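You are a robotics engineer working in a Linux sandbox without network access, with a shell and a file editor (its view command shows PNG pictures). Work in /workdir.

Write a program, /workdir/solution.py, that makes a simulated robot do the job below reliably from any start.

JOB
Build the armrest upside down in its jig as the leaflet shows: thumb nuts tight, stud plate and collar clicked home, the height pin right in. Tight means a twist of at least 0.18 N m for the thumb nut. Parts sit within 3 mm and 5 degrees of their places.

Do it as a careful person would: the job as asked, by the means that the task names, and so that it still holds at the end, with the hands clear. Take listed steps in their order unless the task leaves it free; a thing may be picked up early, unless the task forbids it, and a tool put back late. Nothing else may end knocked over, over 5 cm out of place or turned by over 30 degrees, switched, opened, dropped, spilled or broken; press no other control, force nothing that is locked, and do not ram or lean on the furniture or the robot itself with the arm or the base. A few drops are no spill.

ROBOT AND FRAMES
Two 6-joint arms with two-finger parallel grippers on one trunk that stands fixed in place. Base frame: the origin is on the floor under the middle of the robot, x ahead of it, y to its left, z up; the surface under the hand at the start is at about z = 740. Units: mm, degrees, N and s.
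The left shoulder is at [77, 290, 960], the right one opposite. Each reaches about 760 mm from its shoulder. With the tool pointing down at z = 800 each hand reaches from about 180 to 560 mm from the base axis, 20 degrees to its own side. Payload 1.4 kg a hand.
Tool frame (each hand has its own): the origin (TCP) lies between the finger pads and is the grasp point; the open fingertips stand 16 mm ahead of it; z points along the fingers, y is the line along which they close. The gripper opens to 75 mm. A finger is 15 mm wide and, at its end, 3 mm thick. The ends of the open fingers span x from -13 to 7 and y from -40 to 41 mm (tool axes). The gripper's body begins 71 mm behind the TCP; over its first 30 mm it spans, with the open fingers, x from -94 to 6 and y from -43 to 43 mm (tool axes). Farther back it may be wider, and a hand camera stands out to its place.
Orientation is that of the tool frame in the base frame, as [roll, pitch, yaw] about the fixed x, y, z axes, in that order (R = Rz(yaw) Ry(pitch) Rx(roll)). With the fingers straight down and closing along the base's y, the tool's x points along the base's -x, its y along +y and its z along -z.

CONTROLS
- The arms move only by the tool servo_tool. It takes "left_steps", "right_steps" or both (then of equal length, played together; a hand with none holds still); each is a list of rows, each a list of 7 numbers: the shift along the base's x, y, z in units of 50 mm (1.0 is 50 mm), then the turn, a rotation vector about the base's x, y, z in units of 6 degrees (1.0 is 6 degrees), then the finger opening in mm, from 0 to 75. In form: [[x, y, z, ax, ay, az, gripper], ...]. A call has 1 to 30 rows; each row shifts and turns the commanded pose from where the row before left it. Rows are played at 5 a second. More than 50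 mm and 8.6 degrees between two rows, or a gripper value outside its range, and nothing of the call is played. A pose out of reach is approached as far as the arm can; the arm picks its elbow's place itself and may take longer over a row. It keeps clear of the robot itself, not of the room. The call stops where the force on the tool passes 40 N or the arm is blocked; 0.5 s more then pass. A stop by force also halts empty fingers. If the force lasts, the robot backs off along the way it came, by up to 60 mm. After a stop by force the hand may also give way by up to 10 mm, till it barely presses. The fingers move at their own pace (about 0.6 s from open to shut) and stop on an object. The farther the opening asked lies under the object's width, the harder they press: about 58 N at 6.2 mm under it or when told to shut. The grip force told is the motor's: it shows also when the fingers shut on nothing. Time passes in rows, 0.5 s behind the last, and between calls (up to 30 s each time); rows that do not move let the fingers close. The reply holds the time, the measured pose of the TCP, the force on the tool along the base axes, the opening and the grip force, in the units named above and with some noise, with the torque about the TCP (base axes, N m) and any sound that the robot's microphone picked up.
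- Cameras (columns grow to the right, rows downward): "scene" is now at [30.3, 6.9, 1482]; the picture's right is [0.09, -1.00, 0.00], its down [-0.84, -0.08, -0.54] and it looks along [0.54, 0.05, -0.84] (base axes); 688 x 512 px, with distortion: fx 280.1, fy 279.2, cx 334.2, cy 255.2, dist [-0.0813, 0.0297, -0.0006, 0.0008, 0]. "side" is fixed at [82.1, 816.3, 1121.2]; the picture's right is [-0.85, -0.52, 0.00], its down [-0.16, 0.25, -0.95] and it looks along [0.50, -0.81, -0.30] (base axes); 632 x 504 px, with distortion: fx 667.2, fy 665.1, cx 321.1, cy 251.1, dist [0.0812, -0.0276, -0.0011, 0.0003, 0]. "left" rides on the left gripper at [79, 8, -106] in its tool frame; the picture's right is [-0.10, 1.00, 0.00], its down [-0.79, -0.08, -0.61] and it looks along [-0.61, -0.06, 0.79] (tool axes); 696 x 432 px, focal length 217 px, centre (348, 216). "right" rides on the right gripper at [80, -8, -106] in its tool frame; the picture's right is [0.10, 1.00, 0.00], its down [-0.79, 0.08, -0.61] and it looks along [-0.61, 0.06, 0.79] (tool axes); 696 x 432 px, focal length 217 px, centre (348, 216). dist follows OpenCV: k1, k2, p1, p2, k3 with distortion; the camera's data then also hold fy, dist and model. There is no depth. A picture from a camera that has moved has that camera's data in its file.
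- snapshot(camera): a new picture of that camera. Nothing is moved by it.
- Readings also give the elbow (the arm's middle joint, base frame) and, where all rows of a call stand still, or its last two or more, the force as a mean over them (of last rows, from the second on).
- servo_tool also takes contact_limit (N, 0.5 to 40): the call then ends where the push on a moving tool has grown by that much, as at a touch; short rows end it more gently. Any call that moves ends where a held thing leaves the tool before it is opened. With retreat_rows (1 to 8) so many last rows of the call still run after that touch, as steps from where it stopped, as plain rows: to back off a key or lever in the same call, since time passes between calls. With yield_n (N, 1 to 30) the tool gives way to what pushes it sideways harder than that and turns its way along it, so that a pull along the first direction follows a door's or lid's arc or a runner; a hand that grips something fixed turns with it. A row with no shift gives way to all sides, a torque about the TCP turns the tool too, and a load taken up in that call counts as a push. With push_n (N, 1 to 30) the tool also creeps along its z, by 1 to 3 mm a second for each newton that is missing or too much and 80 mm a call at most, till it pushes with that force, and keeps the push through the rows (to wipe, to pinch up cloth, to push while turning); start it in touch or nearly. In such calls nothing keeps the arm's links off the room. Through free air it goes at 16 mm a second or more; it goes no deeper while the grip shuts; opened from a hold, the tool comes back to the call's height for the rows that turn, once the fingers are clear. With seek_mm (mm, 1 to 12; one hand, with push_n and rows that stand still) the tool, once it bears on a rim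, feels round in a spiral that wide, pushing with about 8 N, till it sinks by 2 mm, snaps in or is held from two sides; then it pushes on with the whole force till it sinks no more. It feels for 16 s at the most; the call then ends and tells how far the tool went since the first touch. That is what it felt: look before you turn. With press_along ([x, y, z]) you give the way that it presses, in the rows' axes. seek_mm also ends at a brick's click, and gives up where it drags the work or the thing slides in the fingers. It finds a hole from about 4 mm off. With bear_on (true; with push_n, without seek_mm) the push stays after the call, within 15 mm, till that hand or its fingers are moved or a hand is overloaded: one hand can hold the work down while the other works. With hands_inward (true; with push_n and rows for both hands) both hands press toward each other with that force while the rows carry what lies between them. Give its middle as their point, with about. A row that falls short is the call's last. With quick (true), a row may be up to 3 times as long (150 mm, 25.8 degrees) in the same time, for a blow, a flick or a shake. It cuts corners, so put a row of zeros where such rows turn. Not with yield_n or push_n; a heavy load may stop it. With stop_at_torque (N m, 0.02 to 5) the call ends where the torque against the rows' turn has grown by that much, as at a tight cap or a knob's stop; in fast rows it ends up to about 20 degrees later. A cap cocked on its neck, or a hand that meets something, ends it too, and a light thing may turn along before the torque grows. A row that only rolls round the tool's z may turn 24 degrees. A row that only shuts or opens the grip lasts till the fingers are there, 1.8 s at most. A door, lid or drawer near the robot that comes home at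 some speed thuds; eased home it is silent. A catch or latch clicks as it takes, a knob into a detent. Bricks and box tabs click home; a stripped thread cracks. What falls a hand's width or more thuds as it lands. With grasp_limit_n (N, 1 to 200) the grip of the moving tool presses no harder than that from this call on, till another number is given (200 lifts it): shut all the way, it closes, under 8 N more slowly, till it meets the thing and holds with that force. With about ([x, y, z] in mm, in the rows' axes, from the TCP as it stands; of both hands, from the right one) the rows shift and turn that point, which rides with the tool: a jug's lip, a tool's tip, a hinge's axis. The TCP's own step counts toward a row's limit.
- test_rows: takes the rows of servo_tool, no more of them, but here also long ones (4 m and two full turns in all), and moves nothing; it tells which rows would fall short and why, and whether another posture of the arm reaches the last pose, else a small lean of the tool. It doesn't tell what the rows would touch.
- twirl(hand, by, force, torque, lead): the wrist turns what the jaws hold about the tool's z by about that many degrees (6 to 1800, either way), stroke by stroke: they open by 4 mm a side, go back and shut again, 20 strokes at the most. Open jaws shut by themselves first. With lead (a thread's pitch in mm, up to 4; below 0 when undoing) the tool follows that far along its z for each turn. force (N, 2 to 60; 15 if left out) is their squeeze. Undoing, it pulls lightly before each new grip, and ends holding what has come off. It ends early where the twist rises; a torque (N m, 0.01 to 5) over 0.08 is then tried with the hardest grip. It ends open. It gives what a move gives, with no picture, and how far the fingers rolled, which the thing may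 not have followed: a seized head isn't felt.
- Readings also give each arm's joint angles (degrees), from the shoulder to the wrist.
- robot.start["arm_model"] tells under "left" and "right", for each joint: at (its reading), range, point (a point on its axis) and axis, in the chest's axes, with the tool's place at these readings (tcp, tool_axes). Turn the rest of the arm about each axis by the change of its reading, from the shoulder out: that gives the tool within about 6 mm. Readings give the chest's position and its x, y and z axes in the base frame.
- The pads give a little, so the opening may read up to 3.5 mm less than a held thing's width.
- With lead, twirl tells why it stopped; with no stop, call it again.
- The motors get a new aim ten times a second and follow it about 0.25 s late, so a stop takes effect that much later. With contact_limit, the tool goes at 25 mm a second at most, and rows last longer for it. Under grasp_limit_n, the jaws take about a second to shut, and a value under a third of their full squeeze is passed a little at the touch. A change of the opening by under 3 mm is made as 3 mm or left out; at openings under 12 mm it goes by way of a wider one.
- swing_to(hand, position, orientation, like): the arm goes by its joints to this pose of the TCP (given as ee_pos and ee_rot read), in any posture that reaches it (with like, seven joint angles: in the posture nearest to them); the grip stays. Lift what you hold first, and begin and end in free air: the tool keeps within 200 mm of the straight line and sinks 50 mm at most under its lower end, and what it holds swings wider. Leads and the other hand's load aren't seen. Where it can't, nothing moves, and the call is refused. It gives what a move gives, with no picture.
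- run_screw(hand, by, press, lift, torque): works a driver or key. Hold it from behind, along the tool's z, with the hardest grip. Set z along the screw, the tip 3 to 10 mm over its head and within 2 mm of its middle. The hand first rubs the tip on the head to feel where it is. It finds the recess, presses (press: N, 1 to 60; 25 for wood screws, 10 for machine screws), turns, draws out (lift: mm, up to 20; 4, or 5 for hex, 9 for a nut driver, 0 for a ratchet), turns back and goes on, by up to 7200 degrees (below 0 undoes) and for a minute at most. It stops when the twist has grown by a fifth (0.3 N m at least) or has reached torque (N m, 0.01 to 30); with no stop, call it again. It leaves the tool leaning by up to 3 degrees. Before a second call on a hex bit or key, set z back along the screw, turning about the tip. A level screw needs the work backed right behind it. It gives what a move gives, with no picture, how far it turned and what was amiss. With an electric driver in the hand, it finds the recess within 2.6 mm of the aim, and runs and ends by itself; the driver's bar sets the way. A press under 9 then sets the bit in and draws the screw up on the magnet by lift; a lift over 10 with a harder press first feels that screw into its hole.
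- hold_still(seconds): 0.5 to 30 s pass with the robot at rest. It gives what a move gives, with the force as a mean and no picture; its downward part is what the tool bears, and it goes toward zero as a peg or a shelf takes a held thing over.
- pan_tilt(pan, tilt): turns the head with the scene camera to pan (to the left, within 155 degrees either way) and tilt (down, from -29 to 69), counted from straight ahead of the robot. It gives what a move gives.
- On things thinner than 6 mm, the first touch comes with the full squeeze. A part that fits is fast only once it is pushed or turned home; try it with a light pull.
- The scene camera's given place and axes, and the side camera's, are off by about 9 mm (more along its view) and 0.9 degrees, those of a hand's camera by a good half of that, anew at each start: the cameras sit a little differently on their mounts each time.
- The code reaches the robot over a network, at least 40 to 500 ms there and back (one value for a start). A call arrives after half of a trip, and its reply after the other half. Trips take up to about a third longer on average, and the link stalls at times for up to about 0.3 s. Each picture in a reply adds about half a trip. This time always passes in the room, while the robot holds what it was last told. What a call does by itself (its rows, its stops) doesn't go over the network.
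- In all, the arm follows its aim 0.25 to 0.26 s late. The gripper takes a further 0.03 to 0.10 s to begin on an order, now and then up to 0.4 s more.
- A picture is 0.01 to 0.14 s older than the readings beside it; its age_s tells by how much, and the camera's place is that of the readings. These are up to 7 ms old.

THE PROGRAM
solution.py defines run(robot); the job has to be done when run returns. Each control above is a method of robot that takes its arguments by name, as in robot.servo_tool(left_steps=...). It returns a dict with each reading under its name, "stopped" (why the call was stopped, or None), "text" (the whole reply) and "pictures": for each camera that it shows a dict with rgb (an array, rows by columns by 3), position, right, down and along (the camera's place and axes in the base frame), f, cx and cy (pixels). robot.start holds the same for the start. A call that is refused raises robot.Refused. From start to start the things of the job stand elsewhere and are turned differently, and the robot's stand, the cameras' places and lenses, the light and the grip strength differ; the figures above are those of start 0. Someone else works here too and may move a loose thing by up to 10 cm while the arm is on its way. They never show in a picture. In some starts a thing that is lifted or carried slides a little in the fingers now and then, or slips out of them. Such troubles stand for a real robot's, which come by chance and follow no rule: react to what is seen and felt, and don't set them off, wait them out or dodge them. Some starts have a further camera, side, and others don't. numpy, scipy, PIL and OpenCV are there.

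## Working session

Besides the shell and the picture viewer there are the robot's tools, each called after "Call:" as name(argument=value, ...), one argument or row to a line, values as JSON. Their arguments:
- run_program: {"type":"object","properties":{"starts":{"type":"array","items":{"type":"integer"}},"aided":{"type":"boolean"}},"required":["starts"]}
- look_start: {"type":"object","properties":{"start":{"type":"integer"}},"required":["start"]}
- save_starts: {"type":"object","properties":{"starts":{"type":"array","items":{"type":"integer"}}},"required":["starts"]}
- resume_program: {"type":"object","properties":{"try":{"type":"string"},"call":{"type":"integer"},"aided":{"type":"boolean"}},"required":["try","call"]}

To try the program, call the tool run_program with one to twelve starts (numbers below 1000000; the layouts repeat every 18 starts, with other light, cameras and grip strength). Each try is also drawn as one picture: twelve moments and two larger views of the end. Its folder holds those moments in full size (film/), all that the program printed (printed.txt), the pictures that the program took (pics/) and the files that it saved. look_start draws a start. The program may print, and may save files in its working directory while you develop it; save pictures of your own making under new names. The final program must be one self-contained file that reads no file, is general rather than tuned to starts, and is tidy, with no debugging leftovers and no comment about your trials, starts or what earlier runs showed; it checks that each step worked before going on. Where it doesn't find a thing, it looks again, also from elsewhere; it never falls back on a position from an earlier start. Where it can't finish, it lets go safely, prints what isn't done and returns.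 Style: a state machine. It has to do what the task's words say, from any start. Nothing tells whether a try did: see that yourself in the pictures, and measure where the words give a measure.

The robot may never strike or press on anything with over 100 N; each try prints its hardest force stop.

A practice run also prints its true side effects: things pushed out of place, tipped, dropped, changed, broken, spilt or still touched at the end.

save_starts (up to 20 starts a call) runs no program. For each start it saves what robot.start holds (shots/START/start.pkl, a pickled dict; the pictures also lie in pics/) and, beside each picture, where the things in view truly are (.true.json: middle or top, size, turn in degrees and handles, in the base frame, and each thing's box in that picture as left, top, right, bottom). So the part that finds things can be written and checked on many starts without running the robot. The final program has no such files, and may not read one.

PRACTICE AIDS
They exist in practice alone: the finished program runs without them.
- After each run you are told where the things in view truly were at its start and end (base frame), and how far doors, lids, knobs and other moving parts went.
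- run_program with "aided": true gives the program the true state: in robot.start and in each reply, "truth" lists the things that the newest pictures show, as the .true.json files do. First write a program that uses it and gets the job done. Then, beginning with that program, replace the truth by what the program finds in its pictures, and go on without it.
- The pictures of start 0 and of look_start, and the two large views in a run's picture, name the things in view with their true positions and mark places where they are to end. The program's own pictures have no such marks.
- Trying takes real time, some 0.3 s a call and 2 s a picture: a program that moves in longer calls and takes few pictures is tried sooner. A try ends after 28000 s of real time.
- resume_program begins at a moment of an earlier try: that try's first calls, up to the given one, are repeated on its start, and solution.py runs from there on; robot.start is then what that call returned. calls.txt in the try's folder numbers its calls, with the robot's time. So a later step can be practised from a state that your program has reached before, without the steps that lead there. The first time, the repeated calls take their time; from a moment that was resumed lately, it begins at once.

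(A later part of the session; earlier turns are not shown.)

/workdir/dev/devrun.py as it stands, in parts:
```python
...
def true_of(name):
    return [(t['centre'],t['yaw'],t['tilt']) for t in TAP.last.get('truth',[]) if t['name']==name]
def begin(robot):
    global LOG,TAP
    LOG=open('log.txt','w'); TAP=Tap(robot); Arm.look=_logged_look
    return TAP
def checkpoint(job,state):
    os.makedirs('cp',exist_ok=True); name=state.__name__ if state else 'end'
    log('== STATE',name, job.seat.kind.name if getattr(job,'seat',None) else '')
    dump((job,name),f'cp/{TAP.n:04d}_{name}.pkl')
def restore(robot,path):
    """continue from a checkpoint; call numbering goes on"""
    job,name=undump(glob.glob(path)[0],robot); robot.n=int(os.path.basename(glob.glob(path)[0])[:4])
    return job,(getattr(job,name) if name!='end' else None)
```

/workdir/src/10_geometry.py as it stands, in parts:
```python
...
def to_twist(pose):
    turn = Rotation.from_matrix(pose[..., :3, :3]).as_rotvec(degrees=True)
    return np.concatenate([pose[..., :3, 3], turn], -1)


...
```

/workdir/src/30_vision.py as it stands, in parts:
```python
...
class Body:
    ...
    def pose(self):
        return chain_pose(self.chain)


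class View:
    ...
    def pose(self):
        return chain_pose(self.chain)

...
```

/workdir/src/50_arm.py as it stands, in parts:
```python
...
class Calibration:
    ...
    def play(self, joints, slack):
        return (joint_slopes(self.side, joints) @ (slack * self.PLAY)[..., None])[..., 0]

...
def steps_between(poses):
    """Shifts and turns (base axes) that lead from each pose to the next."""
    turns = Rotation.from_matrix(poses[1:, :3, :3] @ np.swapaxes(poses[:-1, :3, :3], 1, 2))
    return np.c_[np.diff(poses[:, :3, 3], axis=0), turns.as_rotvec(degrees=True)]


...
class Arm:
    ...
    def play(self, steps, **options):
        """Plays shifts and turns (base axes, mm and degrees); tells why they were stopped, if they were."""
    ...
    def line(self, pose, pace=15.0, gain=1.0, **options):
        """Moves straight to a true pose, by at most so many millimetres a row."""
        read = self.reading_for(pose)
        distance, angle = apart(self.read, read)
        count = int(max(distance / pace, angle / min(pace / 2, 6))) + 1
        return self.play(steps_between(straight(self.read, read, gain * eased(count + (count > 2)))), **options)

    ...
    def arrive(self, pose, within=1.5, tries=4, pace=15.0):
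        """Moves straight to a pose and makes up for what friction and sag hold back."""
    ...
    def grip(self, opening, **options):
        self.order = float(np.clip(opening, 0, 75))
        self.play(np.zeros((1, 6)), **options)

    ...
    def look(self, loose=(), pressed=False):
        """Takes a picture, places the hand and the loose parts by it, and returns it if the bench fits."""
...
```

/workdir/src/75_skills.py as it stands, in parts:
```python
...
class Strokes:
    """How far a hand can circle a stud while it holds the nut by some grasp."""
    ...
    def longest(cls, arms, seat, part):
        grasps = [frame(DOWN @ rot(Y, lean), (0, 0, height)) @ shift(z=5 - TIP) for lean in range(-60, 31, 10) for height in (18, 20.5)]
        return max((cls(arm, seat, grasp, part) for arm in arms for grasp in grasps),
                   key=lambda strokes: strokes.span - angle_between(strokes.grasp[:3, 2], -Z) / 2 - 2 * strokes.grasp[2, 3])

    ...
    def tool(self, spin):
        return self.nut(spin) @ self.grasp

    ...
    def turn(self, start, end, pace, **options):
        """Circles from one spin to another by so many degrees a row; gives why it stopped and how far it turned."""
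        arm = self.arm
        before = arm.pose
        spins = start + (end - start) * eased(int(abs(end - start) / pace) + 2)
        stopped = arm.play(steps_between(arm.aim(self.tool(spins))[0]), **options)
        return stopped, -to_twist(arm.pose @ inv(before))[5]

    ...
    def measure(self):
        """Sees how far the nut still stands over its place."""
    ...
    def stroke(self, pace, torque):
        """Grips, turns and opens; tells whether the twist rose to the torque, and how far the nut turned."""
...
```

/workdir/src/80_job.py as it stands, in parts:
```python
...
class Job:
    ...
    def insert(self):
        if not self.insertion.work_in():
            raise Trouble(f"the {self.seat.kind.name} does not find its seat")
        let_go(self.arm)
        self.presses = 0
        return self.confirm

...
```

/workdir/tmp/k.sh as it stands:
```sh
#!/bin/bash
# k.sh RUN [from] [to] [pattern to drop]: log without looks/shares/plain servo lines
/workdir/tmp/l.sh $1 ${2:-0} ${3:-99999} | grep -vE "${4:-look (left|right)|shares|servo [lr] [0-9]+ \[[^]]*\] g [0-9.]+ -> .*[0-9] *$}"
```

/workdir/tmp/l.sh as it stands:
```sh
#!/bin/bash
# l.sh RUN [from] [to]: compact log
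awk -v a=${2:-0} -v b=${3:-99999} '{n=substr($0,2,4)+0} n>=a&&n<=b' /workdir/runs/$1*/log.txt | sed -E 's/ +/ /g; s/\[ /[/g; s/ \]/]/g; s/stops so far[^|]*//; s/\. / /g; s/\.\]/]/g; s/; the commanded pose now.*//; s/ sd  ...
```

Call:
run_program(
  starts=[13,1],
  aided=true,
)

```text
start 13: the program ran to its end; ended at 264 s after 131 calls; force stops 0; side effects: none; picture: runs/027_start13/film.png
truly, at the start (base frame, mm): arm pad middle [612.0, -7.0, 753.0], turned -85.0 degrees; glide strip middle [608.0, 275.0, 760.0], turned -91.0 degrees; arm column middle [513.0, 273.0, 796.0], turned 96.0 degrees; spacer middle [535.0, -269.0, 752.0], turned -131.0 degrees; slide liner middle [562.0, -207.0, 768.0], turned 7.0 degrees; spacer middle [487.0, -227.0, 752.0], turned 1.0 degrees; slide liner middle [432.0, -218.0, 768.0], turned 88.0 degrees; seat bracket middle [655.0, -305.0, 767.0], turned -166.0 degrees; height pin middle [593.0, -275.0, 770.0], turned -90.0 degrees; stud plate middle [428.0, 273.0, 772.0], turned -90.0 degrees; thumb nut middle [413.0, -315.0, 760.0], turned -90.0 degrees; thumb nut middle [413.0, -375.0, 760.0], turned -90.0 degrees; column collar middle [494.0, -335.0, 759.0], turned -85.0 degrees; lever paddle middle [473.0, 574.0, 768.0], turned 90.0 degrees; height lever middle [413.0, 595.0, 771.0], turned 180.0 degrees; spring guide middle [543.0, 500.0, 756.0], turned -90.0 degrees
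truly, at the end (base frame, mm): 
the arm pad is in its place
the stud plate is in its place
the left arm does not reach that far
the left arm does not reach that far
the left arm does not reach that far
the left arm does not reach that far
the left arm does not reach that far
the left arm does not reach that far
the left arm does not reach that far
the left arm does not reach that far
the left arm does not reach that far
the left arm does not reach that far
the left arm does not reach that far
the left arm does not reach that far
the left arm does not reach that far
not done: glide strip, arm column, spacer, spacer, thumb nut, thumb nut, slide liner, slide liner, column collar, seat bracket, height pin

start 1: the program ran to its end; ended at 630 s after 364 calls; force stops 0; side effects: none; picture: runs/027_start1/film.png
truly, at the start (base frame, mm): arm pad middle [629.0, 59.0, 753.0], turned 93.0 degrees; glide strip middle [608.0, 325.0, 760.0], turned -91.0 degrees; arm column middle [533.0, 331.0, 796.0], turned -91.0 degrees; spacer middle [471.0, -146.0, 752.0], turned -44.0 degrees; slide liner middle [517.0, -199.0, 768.0], turned 23.0 degrees; spacer middle [518.0, -133.0, 752.0], turned -50.0 degrees; slide liner middle [616.0, -153.0, 768.0], turned -43.0 degrees; seat bracket middle [609.0, -336.0, 767.0], turned 115.0 degrees; height pin middle [593.0, -225.0, 770.0], turned -90.0 degrees; stud plate middle [417.0, 316.0, 767.0], turned -76.0 degrees; thumb nut middle [413.0, -265.0, 760.0], turned -90.0 degrees; thumb nut middle [413.0, -325.0, 760.0], turned -90.0 degrees; column collar middle [491.0, -288.0, 759.0], turned 70.0 degrees
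truly, at the end (base frame, mm): arm pad middle [508.0, 49.0, 765.0], turned 90.0 degrees; glide strip middle [509.0, 48.0, 792.0], turned 90.0 degrees; arm column middle [509.0, 49.0, 844.0], turned -89.0 degrees; spacer middle [508.0, 116.0, 806.0], turned -40.0 degrees; slide liner middle [517.0, -199.0, 768.0], turned 23.0 degrees; spacer middle [509.0, -16.0, 806.0], turned 96.0 degrees; slide liner middle [616.0, -153.0, 768.0], turned -43.0 degrees; seat bracket middle [609.0, -336.0, 767.0], turned 115.0 degrees; height pin middle [593.0, -225.0, 770.0], turned -90.0 degrees; stud plate middle [508.0, 49.0, 796.0], turned 91.0 degrees; thumb nut middle [508.0, 115.0, 828.0], turned -102.0 degrees; thumb nut middle [413.0, -325.0, 760.0], turned -90.0 degrees; column collar middle [491.0, -288.0, 759.0], turned 70.0 degrees; leaflet middle [810.0, 157.0, 873.0], turned -87.0 degrees; spring guide middle [543.0, 550.0, 756.0], turned -90.0 degrees
the arm pad is not where it was
the arm pad is in its place
the stud plate is not where it was
the stud plate is in its place
the glide strip is in its place
the arm column is in its place
the spacer is in its place
the spacer is in its place
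```

```bash
cd /workdir; sed -i 's#/workdir/runs/$1\*/log.txt#$(ls -d /workdir/runs/$1 /workdir/runs/$1* 2>/dev/null | head -1)/log.txt#' tmp/l.sh; W=170 tmp/k.sh 027_start13 100 131 | head -32; ls runs/027_start1/cp | tail -3; W=150 tmp/k.sh 027_start1 0 364 | grep -E "lack|TROUBLE|strokes|SLIP|confirm" | cut -c1-130 | head -60
```

```text
[100 206 64] steer [-0.46 0.3 -1.16] [0.18 0 0.01]
[102 210 64] lack [0.54 -0.26 1.51 -0.17 0.16 0.15] [([508.0, 0.0, 797.0], -89.0, 0)]
[103 213 64] servo l 9 [0 0 0 0 0 0] g 0.0 {'push_n': 5.0} -> [504.5 1.3 799.9] F [0.4 0.2 6] T [0.12 0.2 -0.03] gap 37.0 53.0 
[104 213 64] lack [0.37 -0.17 1.34 -0.2 0.21 0.3] [([508.0, -1.0, 797.0], -89.0, 0)]
[105 217 64] servo l 12 [0 0 0 0 0 0] g 0.0 {'push_n': 27.0} -> [503.6 1.9 794.3] F [-3.4 4.1 26] T [0.07 0.12 -0.15] gap 37.0 53.1 heard: snap
[106 217 64] SLIP 1.0320366614356817
[106 217 64] lack [1.17 -0.09 0.71 -0.27 -0.17 0.3] [([508.0, 0.0, 796.0], -89.0, 0)]
[107 220 64] servo l 8 [0 0 0 0 0 0] g 0.0 {'push_n': 1} -> [504.4 1.3 799.2] F [-6.2 4.5 2.1] T [-0.18 -0.1 -0.05] gap 37.0 52.8 
[109 223 64] == STATE confirm stud plate
[110 223 65] confirm stud plate 0.91 [1.29 -0.15 1.2 -0.04 -0.25 0.25] [([508.0, 0.0, 796.0], -89.0, 0)]
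[110 223 65] == STATE choose stud plate
[110 223 66] == STATE pick glide strip
[110 223 66] pick cost 4.3372696553875505
[110 223 66] take glide strip grasp [-12.87 -1.18 14.41 1.04 168.13 9.39] skew 6.408064096609554
[110 223 66] reach glide strip left open 44.0 way [-0.06 0.1 0.99] 40.0
[113 230 67] steer [-2.24 2 -0.52] [0.21 0.68 -0.67]
[115 232 67] steer [0.71 -0.45 2.28] [-0.24 -0.23 0.06]
[117 235 67] steer [0.31 -2.81 -0.52] [0.06 -0.43 0.45]
[119 238 67] steer [-0.42 -0.51 -0.38] [-0.11 -0.23 0.14]
[121 240 67] at [0.72 -0.5 0.43]
[123 242 68] hold [-0.2 0.68 2.94 5.19 -0.03 -1.23] bias [-0 -0.01 -0.01 -0.1 0.01 -0] False
[125 244 68] == STATE deliver glide strip
[126 249 68] TROUBLE the left arm does not reach that far
[126 249 68] == STATE recover glide strip
[126 249 68] TROUBLE the left arm does not reach that far
[126 249 68] == STATE recover glide strip
[126 249 68] TROUBLE the left arm does not reach that far
[126 249 68] == STATE recover glide strip
[126 249 68] TROUBLE the left arm does not reach that far
[126 249 68] == STATE recover glide strip
[126 249 68] TROUBLE the left arm does not reach that far
[126 249 68] == STATE recover glide strip
0354_confirm.pkl
0355_tighten.pkl
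0364_end.pkl
[58 132 55] TROUBLE the arm pad is not where it was
[104 219 66] lack [-0.28 -0.43 10 -0.07 0.18 0.09] [([507.0, 51.0, 779.0], 90.0, 1)]
[106 223 67] lack [-0.9 -0.85 0.2 0.02 0.57 0.08] [([508.0, 51.0, 769.0], 90.0, 2)]
[109 228 67] == STATE confirm arm pad
[110 228 67] confirm arm pad 0.76 [-0.37 -0.6 -0.95 -0.51 0.34 0.19] [([508.0, 50.0, 765.0], 90.0, 0)]
[136 260 75] TROUBLE the stud plate is not where it was
[167 311 81] SLIP 1.1269422369504696
[170 316 81] SLIP 0.9586611321791613
[174 323 81] lack [-0.08 -0 2.57 -0.3 -0.26 0.16] [([508.0, 49.0, 797.0], 91.0, 0)]
[176 325 81] lack [-0.14 0.03 2.52 -0.28 0.11 0.31] [([508.0, 50.0, 797.0], 91.0, 0)]
[178 329 82] SLIP 3.709180663353795
[178 329 82] lack [0.45 0.09 2.13 -0.21 -0.43 0.25] [([508.0, 50.0, 796.0], 91.0, 0)]
[181 334 82] == STATE confirm stud plate
[182 334 82] confirm stud plate 0.89 [-0.28 0.25 1.02 -0.48 0.2 0.27] [([508.0, 49.0, 796.0], 91.0, 0)]
[208 380 87] lack [-0.68 -0.44 24.98 0.35 -0.06 0.01] [([509.0, 49.0, 816.0], 91.0, 3)]
[210 385 87] lack [-0.86 -0.49 2.98 0.22 -0.23 0.06] [([509.0, 48.0, 794.0], 91.0, 3)]
[212 388 87] lack [-0.93 -0.53 2.92 0.4 0.49 0.13] [([509.0, 48.0, 794.0], 91.0, 3)]
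[215 393 88] == STATE confirm glide strip
[216 393 88] confirm glide strip 0.95 [-0.57 0.06 1.52 0.22 0.62 -0.03] [([508.0, 48.0, 792.0], 91.0, 0)]
[239 426 91] lack [0.55 0.66 15.14 0.18 -0.05 -0.05] [([507.0, 50.0, 860.0], -89.0, 0)]
[241 430 91] lack [0.17 -0.18 -0.35 -0.43 0.12 -0.04] [([508.0, 49.0, 844.0], -89.0, 0)]
[244 436 91] == STATE confirm arm column
[245 436 91] confirm arm column 0.69 [0.23 -0.31 -0.15 0.03 0.05 -0.03] [([508.0, 49.0, 844.0], -89.0, 0)]
[270 479 101] lack [0.13 -0.23 17.16 0.01 0.52 0] [([509.0, 114.0, 823.0], -40.0, 1), ([518.0, -133.0, 752.0], -50.0, 0)]
[276 490 102] lack [-3.15 -2.1 18.02 -0.82 0.43 -0] [([511.0, 111.0, 824.0], -40.0, 1), ([518.0, -133.0, 752.0], -50.0, 0)]
[282 500 103] lack [-2.62 -3.28 18.02 -0.71 0.22 -0] [([512.0, 111.0, 824.0], -39.0, 1), ([518.0, -133.0, 752.0], -50.0, 0)]
[288 511 103] lack [0.84 1.33 12.08 0.2 -0.07 0] [([507.0, 115.0, 818.0], -39.0, 1), ([518.0, -133.0, 752.0], -50.0, 0)]
[290 512 103] lack [0.61 0.66 5.04 0.36 -0.13 -0] [([508.0, 115.0, 811.0], -39.0, 1), ([518.0, -133.0, 752.0], -50.0, 0)]
[292 515 103] == STATE confirm spacer
[293 515 104] confirm spacer 0.68 [0.6 -0.22 -0.35 -0.07 0.26 -0] [([508.0, 116.0, 806.0], -40.0, 0), ([518.0, -133.0, 752.0], -50
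[319 559 109] lack [-0.59 0.12 14.53 0.23 -0.27 0] [([508.0, 116.0, 806.0], -40.0, 0), ([510.0, -17.0, 821.0], 99.0, 0)]
[321 561 109] lack [-0.2 0.32 0.68 0.3 -0.23 0] [([508.0, 116.0, 806.0], -40.0, 0), ([509.0, -16.0, 807.0], 99.0, 0)]
[323 564 109] == STATE confirm spacer
[324 564 109] confirm spacer 0.73 [0.66 0.24 1.93 0.25 -0.21 0] [([508.0, 116.0, 806.0], -40.0, 0), ([509.0, -16.0, 806.0], 96.0, 
[348 607 113] lack [0.24 -0.34 5.77 -0.19 0.02 -0] [([507.0, 115.0, 828.0], -42.0, 0), ([413.0, -325.0, 760.0], -90.0, 0)]
[351 612 114] lack [-0.31 -0.22 5.83 -0.31 0.52 0] [([508.0, 115.0, 828.0], -102.0, 0), ([413.0, -325.0, 760.0], -90.0, 0)]
[354 618 114] == STATE confirm thumb nut
[355 618 114] confirm thumb nut 0.84 [0.09 0.3 5.89 -0.02 0.15 -0] [([508.0, 115.0, 828.0], -102.0, 0), ([413.0, -325.0, 760.0], -
[355 618 115] strokes left 270.0 105.0 [-9.53 0 23.5 0 120 0]
```

```bash
cd /workdir; cat > solution.py <<'EOF'
import sys; sys.path.insert(0,'/workdir/dev')
from devrun import *
def run(robot):
    robot=begin(robot)
    job,state=restore(robot,'/workdir/runs/027_start1/cp/0364_*')
    st=Strokes.longest(job.arms,job.seat,job.plan.part); job.strokes=st
    st.lack=5.6
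    for k in range(24):
        stopped,turned=st.stroke(8 if st.lack>1.5 else 3,0.3)
        checkpoint(job,job.tighten)
        if stopped: break
EOF
true
```

```text
(no output)
```

Call:
resume_program(
  try="027_start1",
  call=364,
  aided=true,
)

```text
start 1: the program ran to its end; ended at 898 s after 166 calls; force stops 0; side effects: none; picture: runs/028_start1/film.png
truly, at the start (base frame, mm): arm pad middle [629.0, 59.0, 753.0], turned 93.0 degrees; glide strip middle [608.0, 325.0, 760.0], turned -91.0 degrees; arm column middle [533.0, 331.0, 796.0], turned -91.0 degrees; spacer middle [471.0, -146.0, 752.0], turned -44.0 degrees; slide liner middle [517.0, -199.0, 768.0], turned 23.0 degrees; spacer middle [518.0, -133.0, 752.0], turned -50.0 degrees; slide liner middle [616.0, -153.0, 768.0], turned -43.0 degrees; seat bracket middle [609.0, -336.0, 767.0], turned 115.0 degrees; height pin middle [593.0, -225.0, 770.0], turned -90.0 degrees; stud plate middle [417.0, 316.0, 767.0], turned -76.0 degrees; thumb nut middle [413.0, -265.0, 760.0], turned -90.0 degrees; thumb nut middle [413.0, -325.0, 760.0], turned -90.0 degrees; column collar middle [491.0, -288.0, 759.0], turned 70.0 degrees
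truly, at the end (base frame, mm): arm pad middle [508.0, 50.0, 765.0], turned 90.0 degrees; glide strip middle [509.0, 49.0, 792.0], turned 90.0 degrees; arm column middle [508.0, 49.0, 844.0], turned -90.0 degrees; spacer middle [508.0, 115.0, 806.0], turned -41.0 degrees; slide liner middle [517.0, -199.0, 768.0], turned 23.0 degrees; spacer middle [508.0, -17.0, 806.0], turned 95.0 degrees; slide liner middle [616.0, -153.0, 768.0], turned -43.0 degrees; seat bracket middle [609.0, -336.0, 767.0], turned 115.0 degrees; height pin middle [593.0, -225.0, 770.0], turned -90.0 degrees; stud plate middle [508.0, 50.0, 796.0], turned 90.0 degrees; thumb nut middle [508.0, 116.0, 822.0], turned -58.0 degrees; thumb nut middle [413.0, -325.0, 760.0], turned -90.0 degrees; column collar middle [491.0, -288.0, 759.0], turned 70.0 degrees; leaflet middle [810.0, 157.0, 873.0], turned -87.0 degrees; spring guide middle [543.0, 550.0, 756.0], turned -90.0 degrees
```

```bash
cd /workdir; W=250 tmp/l.sh 028_start1 | grep -E "stroke|nut at|stop_at" | sed -E "s/'push_n': 3, //; s/, \(\[413[^]]*\], -90.0, 0\)//" | awk 'NR<=9 || NR>48' | cut -c1-250; tail -25 runs/028_start1/raw.txt | grep -v "^right" | cut -c1-200
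```

```text
[366 635 2] servo l 15 [16.51 8.93 -7.67 6.34 -3.21 -103.91] g 0.0 {'stop_at_torque': 0.3} -> [512.5 115.8 842.4] F [1.3 2.4 4.7] T [-0.09 -0.1 0.04] gap 24.7 60.2 
[366 635 2] stroke None 104.95902314538601
[372 642 2] nut at 5.44 [-0.2 0.19 -1.31] [([508.0, 115.0, 828.0], 153.0, 0)] [([509.0, 49.0, 844.0], -90.0, 0)]
[374 647 2] servo l 15 [16.99 9.44 -7.6 6.31 -3.24 -103.85] g 0.0 {'stop_at_torque': 0.3} -> [511.1 117.5 839] F [-5.6 1.1 2.1] T [-0.02 -0.06 0.05] gap 25.1 60.0 
[374 647 2] stroke None 104.48124366648885
[380 654 2] nut at 5.25 [-0.1 1.27 -0.98] [([508.0, 115.0, 827.0], 49.0, 0)] [([509.0, 49.0, 844.0], -89.0, 0)]
[383 660 2] servo l 15 [17.2 9.56 -7.45 6.3 -3.26 -103.84] g 0.0 {'stop_at_torque': 0.3} -> [511.4 116.3 840.6] F [-4.2 1.9 2.9] T [0.09 -0.11 0.02] gap 25.3 60.2 
[383 660 2] stroke None 104.44420356899712
[389 667 2] nut at 5.01 [-0.54 -0.25 -0.59] [([508.0, 115.0, 827.0], -55.0, 0)] [([510.0, 49.0, 844.0], -90.0, 0)]
[491 828 6] servo l 30 [13.89 11.19 -3.31 5.36 -2.8 -86.22] g 0.0 {'stop_at_torque': 0.3} -> [508.6 118.2 840.9] F [-3.6 1.6 2.6] T [-0.06 0.04 0] gap 24.5 60.0 
[492 830 6] servo l 7 [3.06 -1.62 -3.89 0.87 -0.36 -17.71] g 0.0 {'stop_at_torque': 0.3} -> [511.1 116.9 837.1] F [-0.3 0.5 2.9] T [0.16 0.08 -0.02] gap 24.5 60.1 
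[492 830 6] stroke None 104.38212181542221
[498 837 7] nut at 1.04 [-0.28 0.66 -2.03] [([508.0, 115.0, 823.0], -71.0, 0)] [([508.0, 49.0, 844.0], -90.0, 0)]
[501 846 7] servo l 30 [13.75 11.32 -4.01 5.41 -2.74 -86.19] g 0.0 {'stop_at_torque': 0.3} -> [508.8 118.1 840.1] F [-4.2 2.3 1.9] T [-0.3 -0.04 0.07] gap 24.1 60.4 
[502 848 7] servo l 7 [3.04 -1.62 -3.91 0.87 -0.36 -17.71] g 0.0 {'stop_at_torque': 0.3} -> [511 117 835.7] F [-3.7 1.7 2.4] T [0.1 0.01 0.09] gap 24.1 60.3 
[502 848 7] stroke None 104.47832539918315
[506 853 7] nut at 0.7 [0.49 0.29 -0.18] [([508.0, 115.0, 823.0], -175.0, 0)] [([508.0, 49.0, 844.0], -90.0, 0)]
[508 861 7] servo l 30 [13.7 11.2 -3.41 5.35 -2.78 -86.22] g 0.0 {'stop_at_torque': 0.3} -> [509.1 117.8 839.8] F [-4.2 1.4 2.3] T [-0.24 -0.02 0.07] gap 24.7 59.3 
[509 863 7] servo l 7 [3.04 -1.63 -3.93 0.87 -0.36 -17.71] g 0.0 {'stop_at_torque': 0.3} -> [510.8 116.6 836] F [-4.3 0.1 2.9] T [-0.05 0.05 0.06] gap 24.7 60.6 
[509 863 7] stroke None 103.95795164404493
[514 869 7] nut at 0.51 [1 -0.28 0.04] [([508.0, 115.0, 822.0], 81.0, 0)] [([508.0, 49.0, 844.0], -90.0, 0)]
[516 877 7] servo l 30 [13.8 11.43 -3.22 5.34 -2.8 -86.2] g 0.0 {'stop_at_torque': 0.3} -> [509.5 117.4 839.8] F [-5.3 0.1 2.3] T [-0.16 -0.12 0.04] gap 25.1 60.2 
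[517 879 7] servo l 7 [3.06 -1.65 -3.89 0.86 -0.37 -17.7] g 0.0 {'stop_at_torque': 0.3} -> [511.2 116 835.9] F [-5 0.6 2.4] T [0.11 -0.09 0.03] gap 25.1 60.1 
[517 879 7] stroke None 104.4260556504745
[523 886 8] nut at 0.22 [1.06 0.15 1] [([508.0, 115.0, 822.0], -23.0, 0)] [([508.0, 49.0, 844.0], -90.0, 0)]
[525 894 8] servo l 30 [13.76 11.23 -3.9 5.4 -2.78 -86.26] g 0.0 {'stop_at_torque': 0.3} -> [500.7 114.1 846.7] F [-2.1 1.6 2.5] T [0.13 0.09 -0.05] gap 25.3 60.5 stopped in row 14 (left hand): the torque grew by the amount asked; the co
[525 894 8] stroke stopped in row 14 (left hand): the torque grew by the amount asked; the commanded pose is now the measured one 34.72563141059139
[530 898 8] nut at 0.24 [0.73 -0.33 0.39] [([508.0, 116.0, 822.0], -58.0, 0)] [([508.0, 49.0, 844.0], -90.0, 0)]
head pan, tilt: [2.3, 56.7]
# 529 servo_tool {'left_steps': [[-0.023, -0.062, -0.039, -0.028, 0.029, -0.099, 35.0]]} 
time: 898.1
left_ee_pos: [495.8, 106.4, 844.7]
left_ee_rot: [176.0, 62.2, 173.9]
left_contact_force: [1.4, -0.2, 1.3]
left_torque: [0.0, 0.02, -0.04]
left_finger_gap: 35.3
left_grip_force: 0.1
left_joint angles: [31.8, 27.3, 0.0, 127.2, -33.1, 116.4, 13.0]
left_elbow: [180.1, 226.0, 1195.0]
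left joints allow a turn about the tool's z of: [130.0, -100.0]
chest position: [-0.0, 0.0, 960.0]
chest axes: [[1.0, 0.0, 0.0], [0.0, 1.0, 0.0], [0.0, 0.0, 1.0]]
head pan, tilt: [2.3, 56.7]
# 530 snapshot {'camera': 'left'} 
taken
```

```bash
cd /workdir; ls runs/028_start1/cp | tail -2; cat > solution.py <<'EOF'
import sys; sys.path.insert(0,'/workdir/dev')
from devrun import *
def run(robot):
    robot=begin(robot)
    job,state=restore(robot,'/workdir/runs/028_start1/cp/0523_*')
    st=job.strokes; arm=st.arm
    arm.grip(0); spin=st.first; p0=arm.pose
    for k in range(46):
        d=5 if k<3 else 2
        reads=arm.aim(st.tool(np.linspace(spin,spin-d,3)))[0]; spin-=d
        s=arm.play(np.vstack([steps_between(reads),np.zeros((3,6))]))
        r=arm.reply; F=np.array(r['left_contact_force']); T=np.array(r['left_torque'])
        ax=(inv(job.world.base)@st.nut(0))[:3,3]; tz=T[2]+np.cross(arm.read[:3,3]-ax,F)[2]/1000
        arm.look(pressed=True)
        print(st.first-spin,round(-to_twist(arm.pose@inv(p0))[5],1),round(tz,2),[t[1:] for t in true_of('thumb nut')][:1],[t[1:] for t in true_of('arm pad')],[l for l in r['text'].split('\n') if 'heard' in l],s or '')
        if s or 'crack' in r['text']: break
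EOF
true
```

```text
0523_tighten.pkl
0530_tighten.pkl
```

Call:
resume_program(
  try="028_start1",
  call=523,
  aided=true,
)

```text
start 1: the program ran to its end; ended at 978 s after 93 calls; force stops 0; side effects: ar nut1 is still touched; picture: runs/029_start1/film.png
truly, at the start (base frame, mm): arm pad middle [629.0, 59.0, 753.0], turned 93.0 degrees; glide strip middle [608.0, 325.0, 760.0], turned -91.0 degrees; arm column middle [533.0, 331.0, 796.0], turned -91.0 degrees; spacer middle [471.0, -146.0, 752.0], turned -44.0 degrees; slide liner middle [517.0, -199.0, 768.0], turned 23.0 degrees; spacer middle [518.0, -133.0, 752.0], turned -50.0 degrees; slide liner middle [616.0, -153.0, 768.0], turned -43.0 degrees; seat bracket middle [609.0, -336.0, 767.0], turned 115.0 degrees; height pin middle [593.0, -225.0, 770.0], turned -90.0 degrees; stud plate middle [417.0, 316.0, 767.0], turned -76.0 degrees; thumb nut middle [413.0, -265.0, 760.0], turned -90.0 degrees; thumb nut middle [413.0, -325.0, 760.0], turned -90.0 degrees; column collar middle [491.0, -288.0, 759.0], turned 70.0 degrees
truly, at the end (base frame, mm): arm pad middle [508.0, 51.0, 766.0], turned 90.0 degrees; glide strip middle [509.0, 50.0, 793.0], turned 90.0 degrees; arm column middle [510.0, 50.0, 845.0], turned -90.0 degrees; spacer middle [509.0, 116.0, 807.0], turned -41.0 degrees; slide liner middle [517.0, -199.0, 768.0], turned 23.0 degrees; spacer middle [508.0, -16.0, 807.0], turned 95.0 degrees; slide liner middle [616.0, -153.0, 768.0], turned -43.0 degrees; seat bracket middle [609.0, -336.0, 767.0], turned 115.0 degrees; height pin middle [593.0, -225.0, 770.0], turned -90.0 degrees; stud plate middle [509.0, 51.0, 797.0], turned 90.0 degrees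; thumb nut middle [510.0, 117.0, 823.0], turned -121.0 degrees; thumb nut middle [413.0, -325.0, 760.0], turned -90.0 degrees; column collar middle [491.0, -288.0, 759.0], turned 70.0 degrees; leaflet middle [810.0, 157.0, 873.0], turned -87.0 degrees; spring guide middle [543.0, 550.0, 756.0], turned -90.0 degrees
5.0 4.4 0.16 [(-27.0, 0)] [(90.0, 0)] [] 
10.0 9.3 0.15 [(-32.0, 0)] [(90.0, 0)] [] 
15.0 14.0 0.24 [(-37.0, 0)] [(90.0, 0)] [] 
17.0 16.1 0.23 [(-39.0, 0)] [(90.0, 0)] [] 
19.0 18.4 0.26 [(-41.0, 0)] [(90.0, 0)] [] 
21.0 20.1 0.19 [(-43.0, 0)] [(90.0, 0)] [] 
23.0 22.0 0.16 [(-45.0, 0)] [(90.0, 0)] [] 
25.0 23.8 0.23 [(-47.0, 0)] [(90.0, 0)] [] 
27.0 25.9 0.18 [(-49.0, 0)] [(90.0, 0)] [] 
29.0 28.0 0.26 [(-51.0, 0)] [(90.0, 0)] [] 
31.0 29.6 0.26 [(-52.0, 0)] [(90.0, 0)] [] 
33.0 31.7 0.3 [(-54.0, 0)] [(90.0, 0)] [] 
35.0 33.9 0.3 [(-57.0, 0)] [(90.0, 0)] [] 
37.0 35.5 0.28 [(-58.0, 0)] [(90.0, 0)] [] 
39.0 37.1 0.3 [(-60.0, 0)] [(90.0, 0)] [] 
41.0 39.7 0.39 [(-62.0, 0)] [(90.0, 0)] [] 
43.0 41.6 0.29 [(-64.0, 0)] [(90.0, 0)] [] 
45.0 43.3 0.34 [(-66.0, 0)] [(90.0, 0)] [] 
47.0 45.2 0.35 [(-68.0, 0)] [(90.0, 0)] [] 
49.0 47.1 0.37 [(-70.0, 0)] [(90.0, 0)] [] 
51.0 49.2 0.37 [(-72.0, 0)] [(90.0, 0)] [] 
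53.0 50.9 0.39 [(-74.0, 0)] [(90.0, 0)] [] 
55.0 52.8 0.38 [(-75.0, 0)] [(90.0, 0)] [] 
57.0 55.2 0.4 [(-78.0, 0)] [(90.0, 0)] [] 
59.0 57.0 0.37 [(-80.0, 0)] [(90.0, 0)] [] 
61.0 58.9 0.35 [(-81.0, 1)] [(90.0, 1)] [] 
63.0 60.9 0.48 [(-83.0, 1)] [(90.0, 1)] [] 
65.0 62.9 0.45 [(-85.0, 0)] [(90.0, 0)] [] 
67.0 65.1 0.6 [(-87.0, 1)] [(90.0, 1)] [] 
69.0 67.0 0.4 [(-89.0, 1)] [(90.0, 1)] [] 
71.0 69.2 0.39 [(-91.0, 1)] [(90.0, 1)] [] 
73.0 71.1 0.51 [(-93.0, 1)] [(90.0, 1)] [] 
75.0 73.0 0.42 [(-95.0, 1)] [(90.0, 1)] [] 
77.0 75.0 0.39 [(-97.0, 1)] [(90.0, 1)] [] 
79.0 77.1 0.34 [(-99.0, 1)] [(90.0, 1)] [] 
81.0 79.6 0.4 [(-102.0, 1)] [(90.0, 1)] [] 
83.0 81.5 0.43 [(-103.0, 1)] [(90.0, 1)] [] 
85.0 83.4 0.41 [(-105.0, 1)] [(90.0, 1)] [] 
87.0 85.5 0.43 [(-107.0, 1)] [(90.0, 1)] [] 
89.0 87.9 0.27 [(-110.0, 1)] [(90.0, 1)] [] 
91.0 89.6 0.46 [(-111.0, 1)] [(90.0, 1)] [] 
93.0 92.0 0.44 [(-113.0, 1)] [(90.0, 1)] [] 
95.0 93.9 0.4 [(-115.0, 1)] [(90.0, 1)] [] 
97.0 95.7 0.38 [(-117.0, 1)] [(90.0, 1)] [] 
99.0 97.9 0.46 [(-119.0, 1)] [(90.0, 1)] [] 
101.0 99.9 0.47 [(-121.0, 1)] [(90.0, 1)] []
```

```bash
cd /workdir; cat > solution.py <<'EOF'
import sys; sys.path.insert(0,'/workdir/dev')
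from devrun import *
def run(robot):
    robot=begin(robot)
    job,state=restore(robot,'/workdir/runs/028_start1/cp/0523_*')
    st=job.strokes; arm=st.arm
    for shut in (0,1,1,1,1,1):
        if shut: arm.grip(0)
        spin=st.first; out=[]; p0=arm.pose
        for k in range(13):
            reads=arm.aim(st.tool(np.linspace(spin,spin-8,5)))[0]; spin-=8
            s=arm.play(np.vstack([steps_between(reads),np.zeros((4,6))]))
            r=arm.reply; F=np.array(r['left_contact_force']); T=np.array(r['left_torque'])
            ax=(inv(job.world.base)@st.nut(0))[:3,3]; out.append(T[2]+np.cross(arm.read[:3,3]-ax,F)[2]/1000)
            if s or 'heard' in r['text']: print(k,r['text'].split('\n')[-1]); break
        arm.grip(35); arm.line(st.tool(spin)); st.turn(spin,st.first,8); arm.arrive(st.tool(st.first),1.2,2); st.measure(); arm.arrive(st.tool(st.first),1.2,2)
        print(shut,np.array(out),round(st.lack,2),true_of('thumb nut')[:1],true_of('arm pad'))
EOF
true
```

```text
(no output)
```

Call:
resume_program(
  try="028_start1",
  call=523,
  aided=true,
)

```text
start 1: the program ran to its end; ended at 1106 s after 119 calls; force stops 0; side effects: none; picture: runs/030_start1/film.png
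truly, at the start (base frame, mm): arm pad middle [629.0, 59.0, 753.0], turned 93.0 degrees; glide strip middle [608.0, 325.0, 760.0], turned -91.0 degrees; arm column middle [533.0, 331.0, 796.0], turned -91.0 degrees; spacer middle [471.0, -146.0, 752.0], turned -44.0 degrees; slide liner middle [517.0, -199.0, 768.0], turned 23.0 degrees; spacer middle [518.0, -133.0, 752.0], turned -50.0 degrees; slide liner middle [616.0, -153.0, 768.0], turned -43.0 degrees; seat bracket middle [609.0, -336.0, 767.0], turned 115.0 degrees; height pin middle [593.0, -225.0, 770.0], turned -90.0 degrees; stud plate middle [417.0, 316.0, 767.0], turned -76.0 degrees; thumb nut middle [413.0, -265.0, 760.0], turned -90.0 degrees; thumb nut middle [413.0, -325.0, 760.0], turned -90.0 degrees; column collar middle [491.0, -288.0, 759.0], turned 70.0 degrees
truly, at the end (base frame, mm): arm pad middle [508.0, 51.0, 765.0], turned 90.0 degrees; glide strip middle [508.0, 50.0, 792.0], turned 90.0 degrees; arm column middle [508.0, 50.0, 844.0], turned -90.0 degrees; spacer middle [508.0, 116.0, 806.0], turned -41.0 degrees; slide liner middle [517.0, -199.0, 768.0], turned 23.0 degrees; spacer middle [507.0, -15.0, 806.0], turned 95.0 degrees; slide liner middle [616.0, -153.0, 768.0], turned -43.0 degrees; seat bracket middle [609.0, -336.0, 767.0], turned 115.0 degrees; height pin middle [593.0, -225.0, 770.0], turned -90.0 degrees; stud plate middle [508.0, 51.0, 796.0], turned 90.0 degrees; thumb nut middle [508.0, 117.0, 822.0], turned 143.0 degrees; thumb nut middle [413.0, -325.0, 760.0], turned -90.0 degrees; column collar middle [491.0, -288.0, 759.0], turned 70.0 degrees; leaflet middle [810.0, 157.0, 873.0], turned -87.0 degrees; spring guide middle [543.0, 550.0, 756.0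], turned -90.0 degrees
0 [ 0.05  0.04  0.    0.04  0.02  0.03  0.04  0.04  0.04  0.07  0.02 -0.    0.01] 0.18 [([508.0, 115.0, 822.0], -23.0, 0)] [([509.0, 49.0, 765.0], 90.0, 0)]
1 [0.16 0.14 0.05 0.2  0.2  0.22 0.31 0.31 0.43 0.45 0.38 0.41 0.42] 0.19 [([508.0, 115.0, 822.0], -124.0, 0)] [([508.0, 49.0, 765.0], 90.0, 0)]
1 [0.56 0.71 0.59 0.78 0.67 0.92 1.   0.89 0.8  0.61 0.54 0.33 0.65] 0.07 [([508.0, 116.0, 822.0], -171.0, 0)] [([508.0, 50.0, 765.0], 90.0, 0)]
1 [0.69 0.7  0.58 0.53 0.83 0.98 0.9  0.59 0.39 0.68 0.69 0.54 0.48] 0.14 [([508.0, 117.0, 822.0], 173.0, 0)] [([508.0, 51.0, 765.0], 90.0, 0)]
1 [0.59 0.82 0.91 1.01 0.85 0.55 0.74 0.98 1.21 0.6  0.51 0.6  0.72] 0.08 [([508.0, 117.0, 822.0], 157.0, 0)] [([508.0, 51.0, 765.0], 90.0, 0)]
1 [0.83 0.74 0.48 0.93 1.   1.15 0.8  0.61 0.63 0.83 0.67 0.57 0.37] -0.0 [([508.0, 117.0, 822.0], 143.0, 0)] [([508.0, 51.0, 765.0], 90.0, 0)]
```

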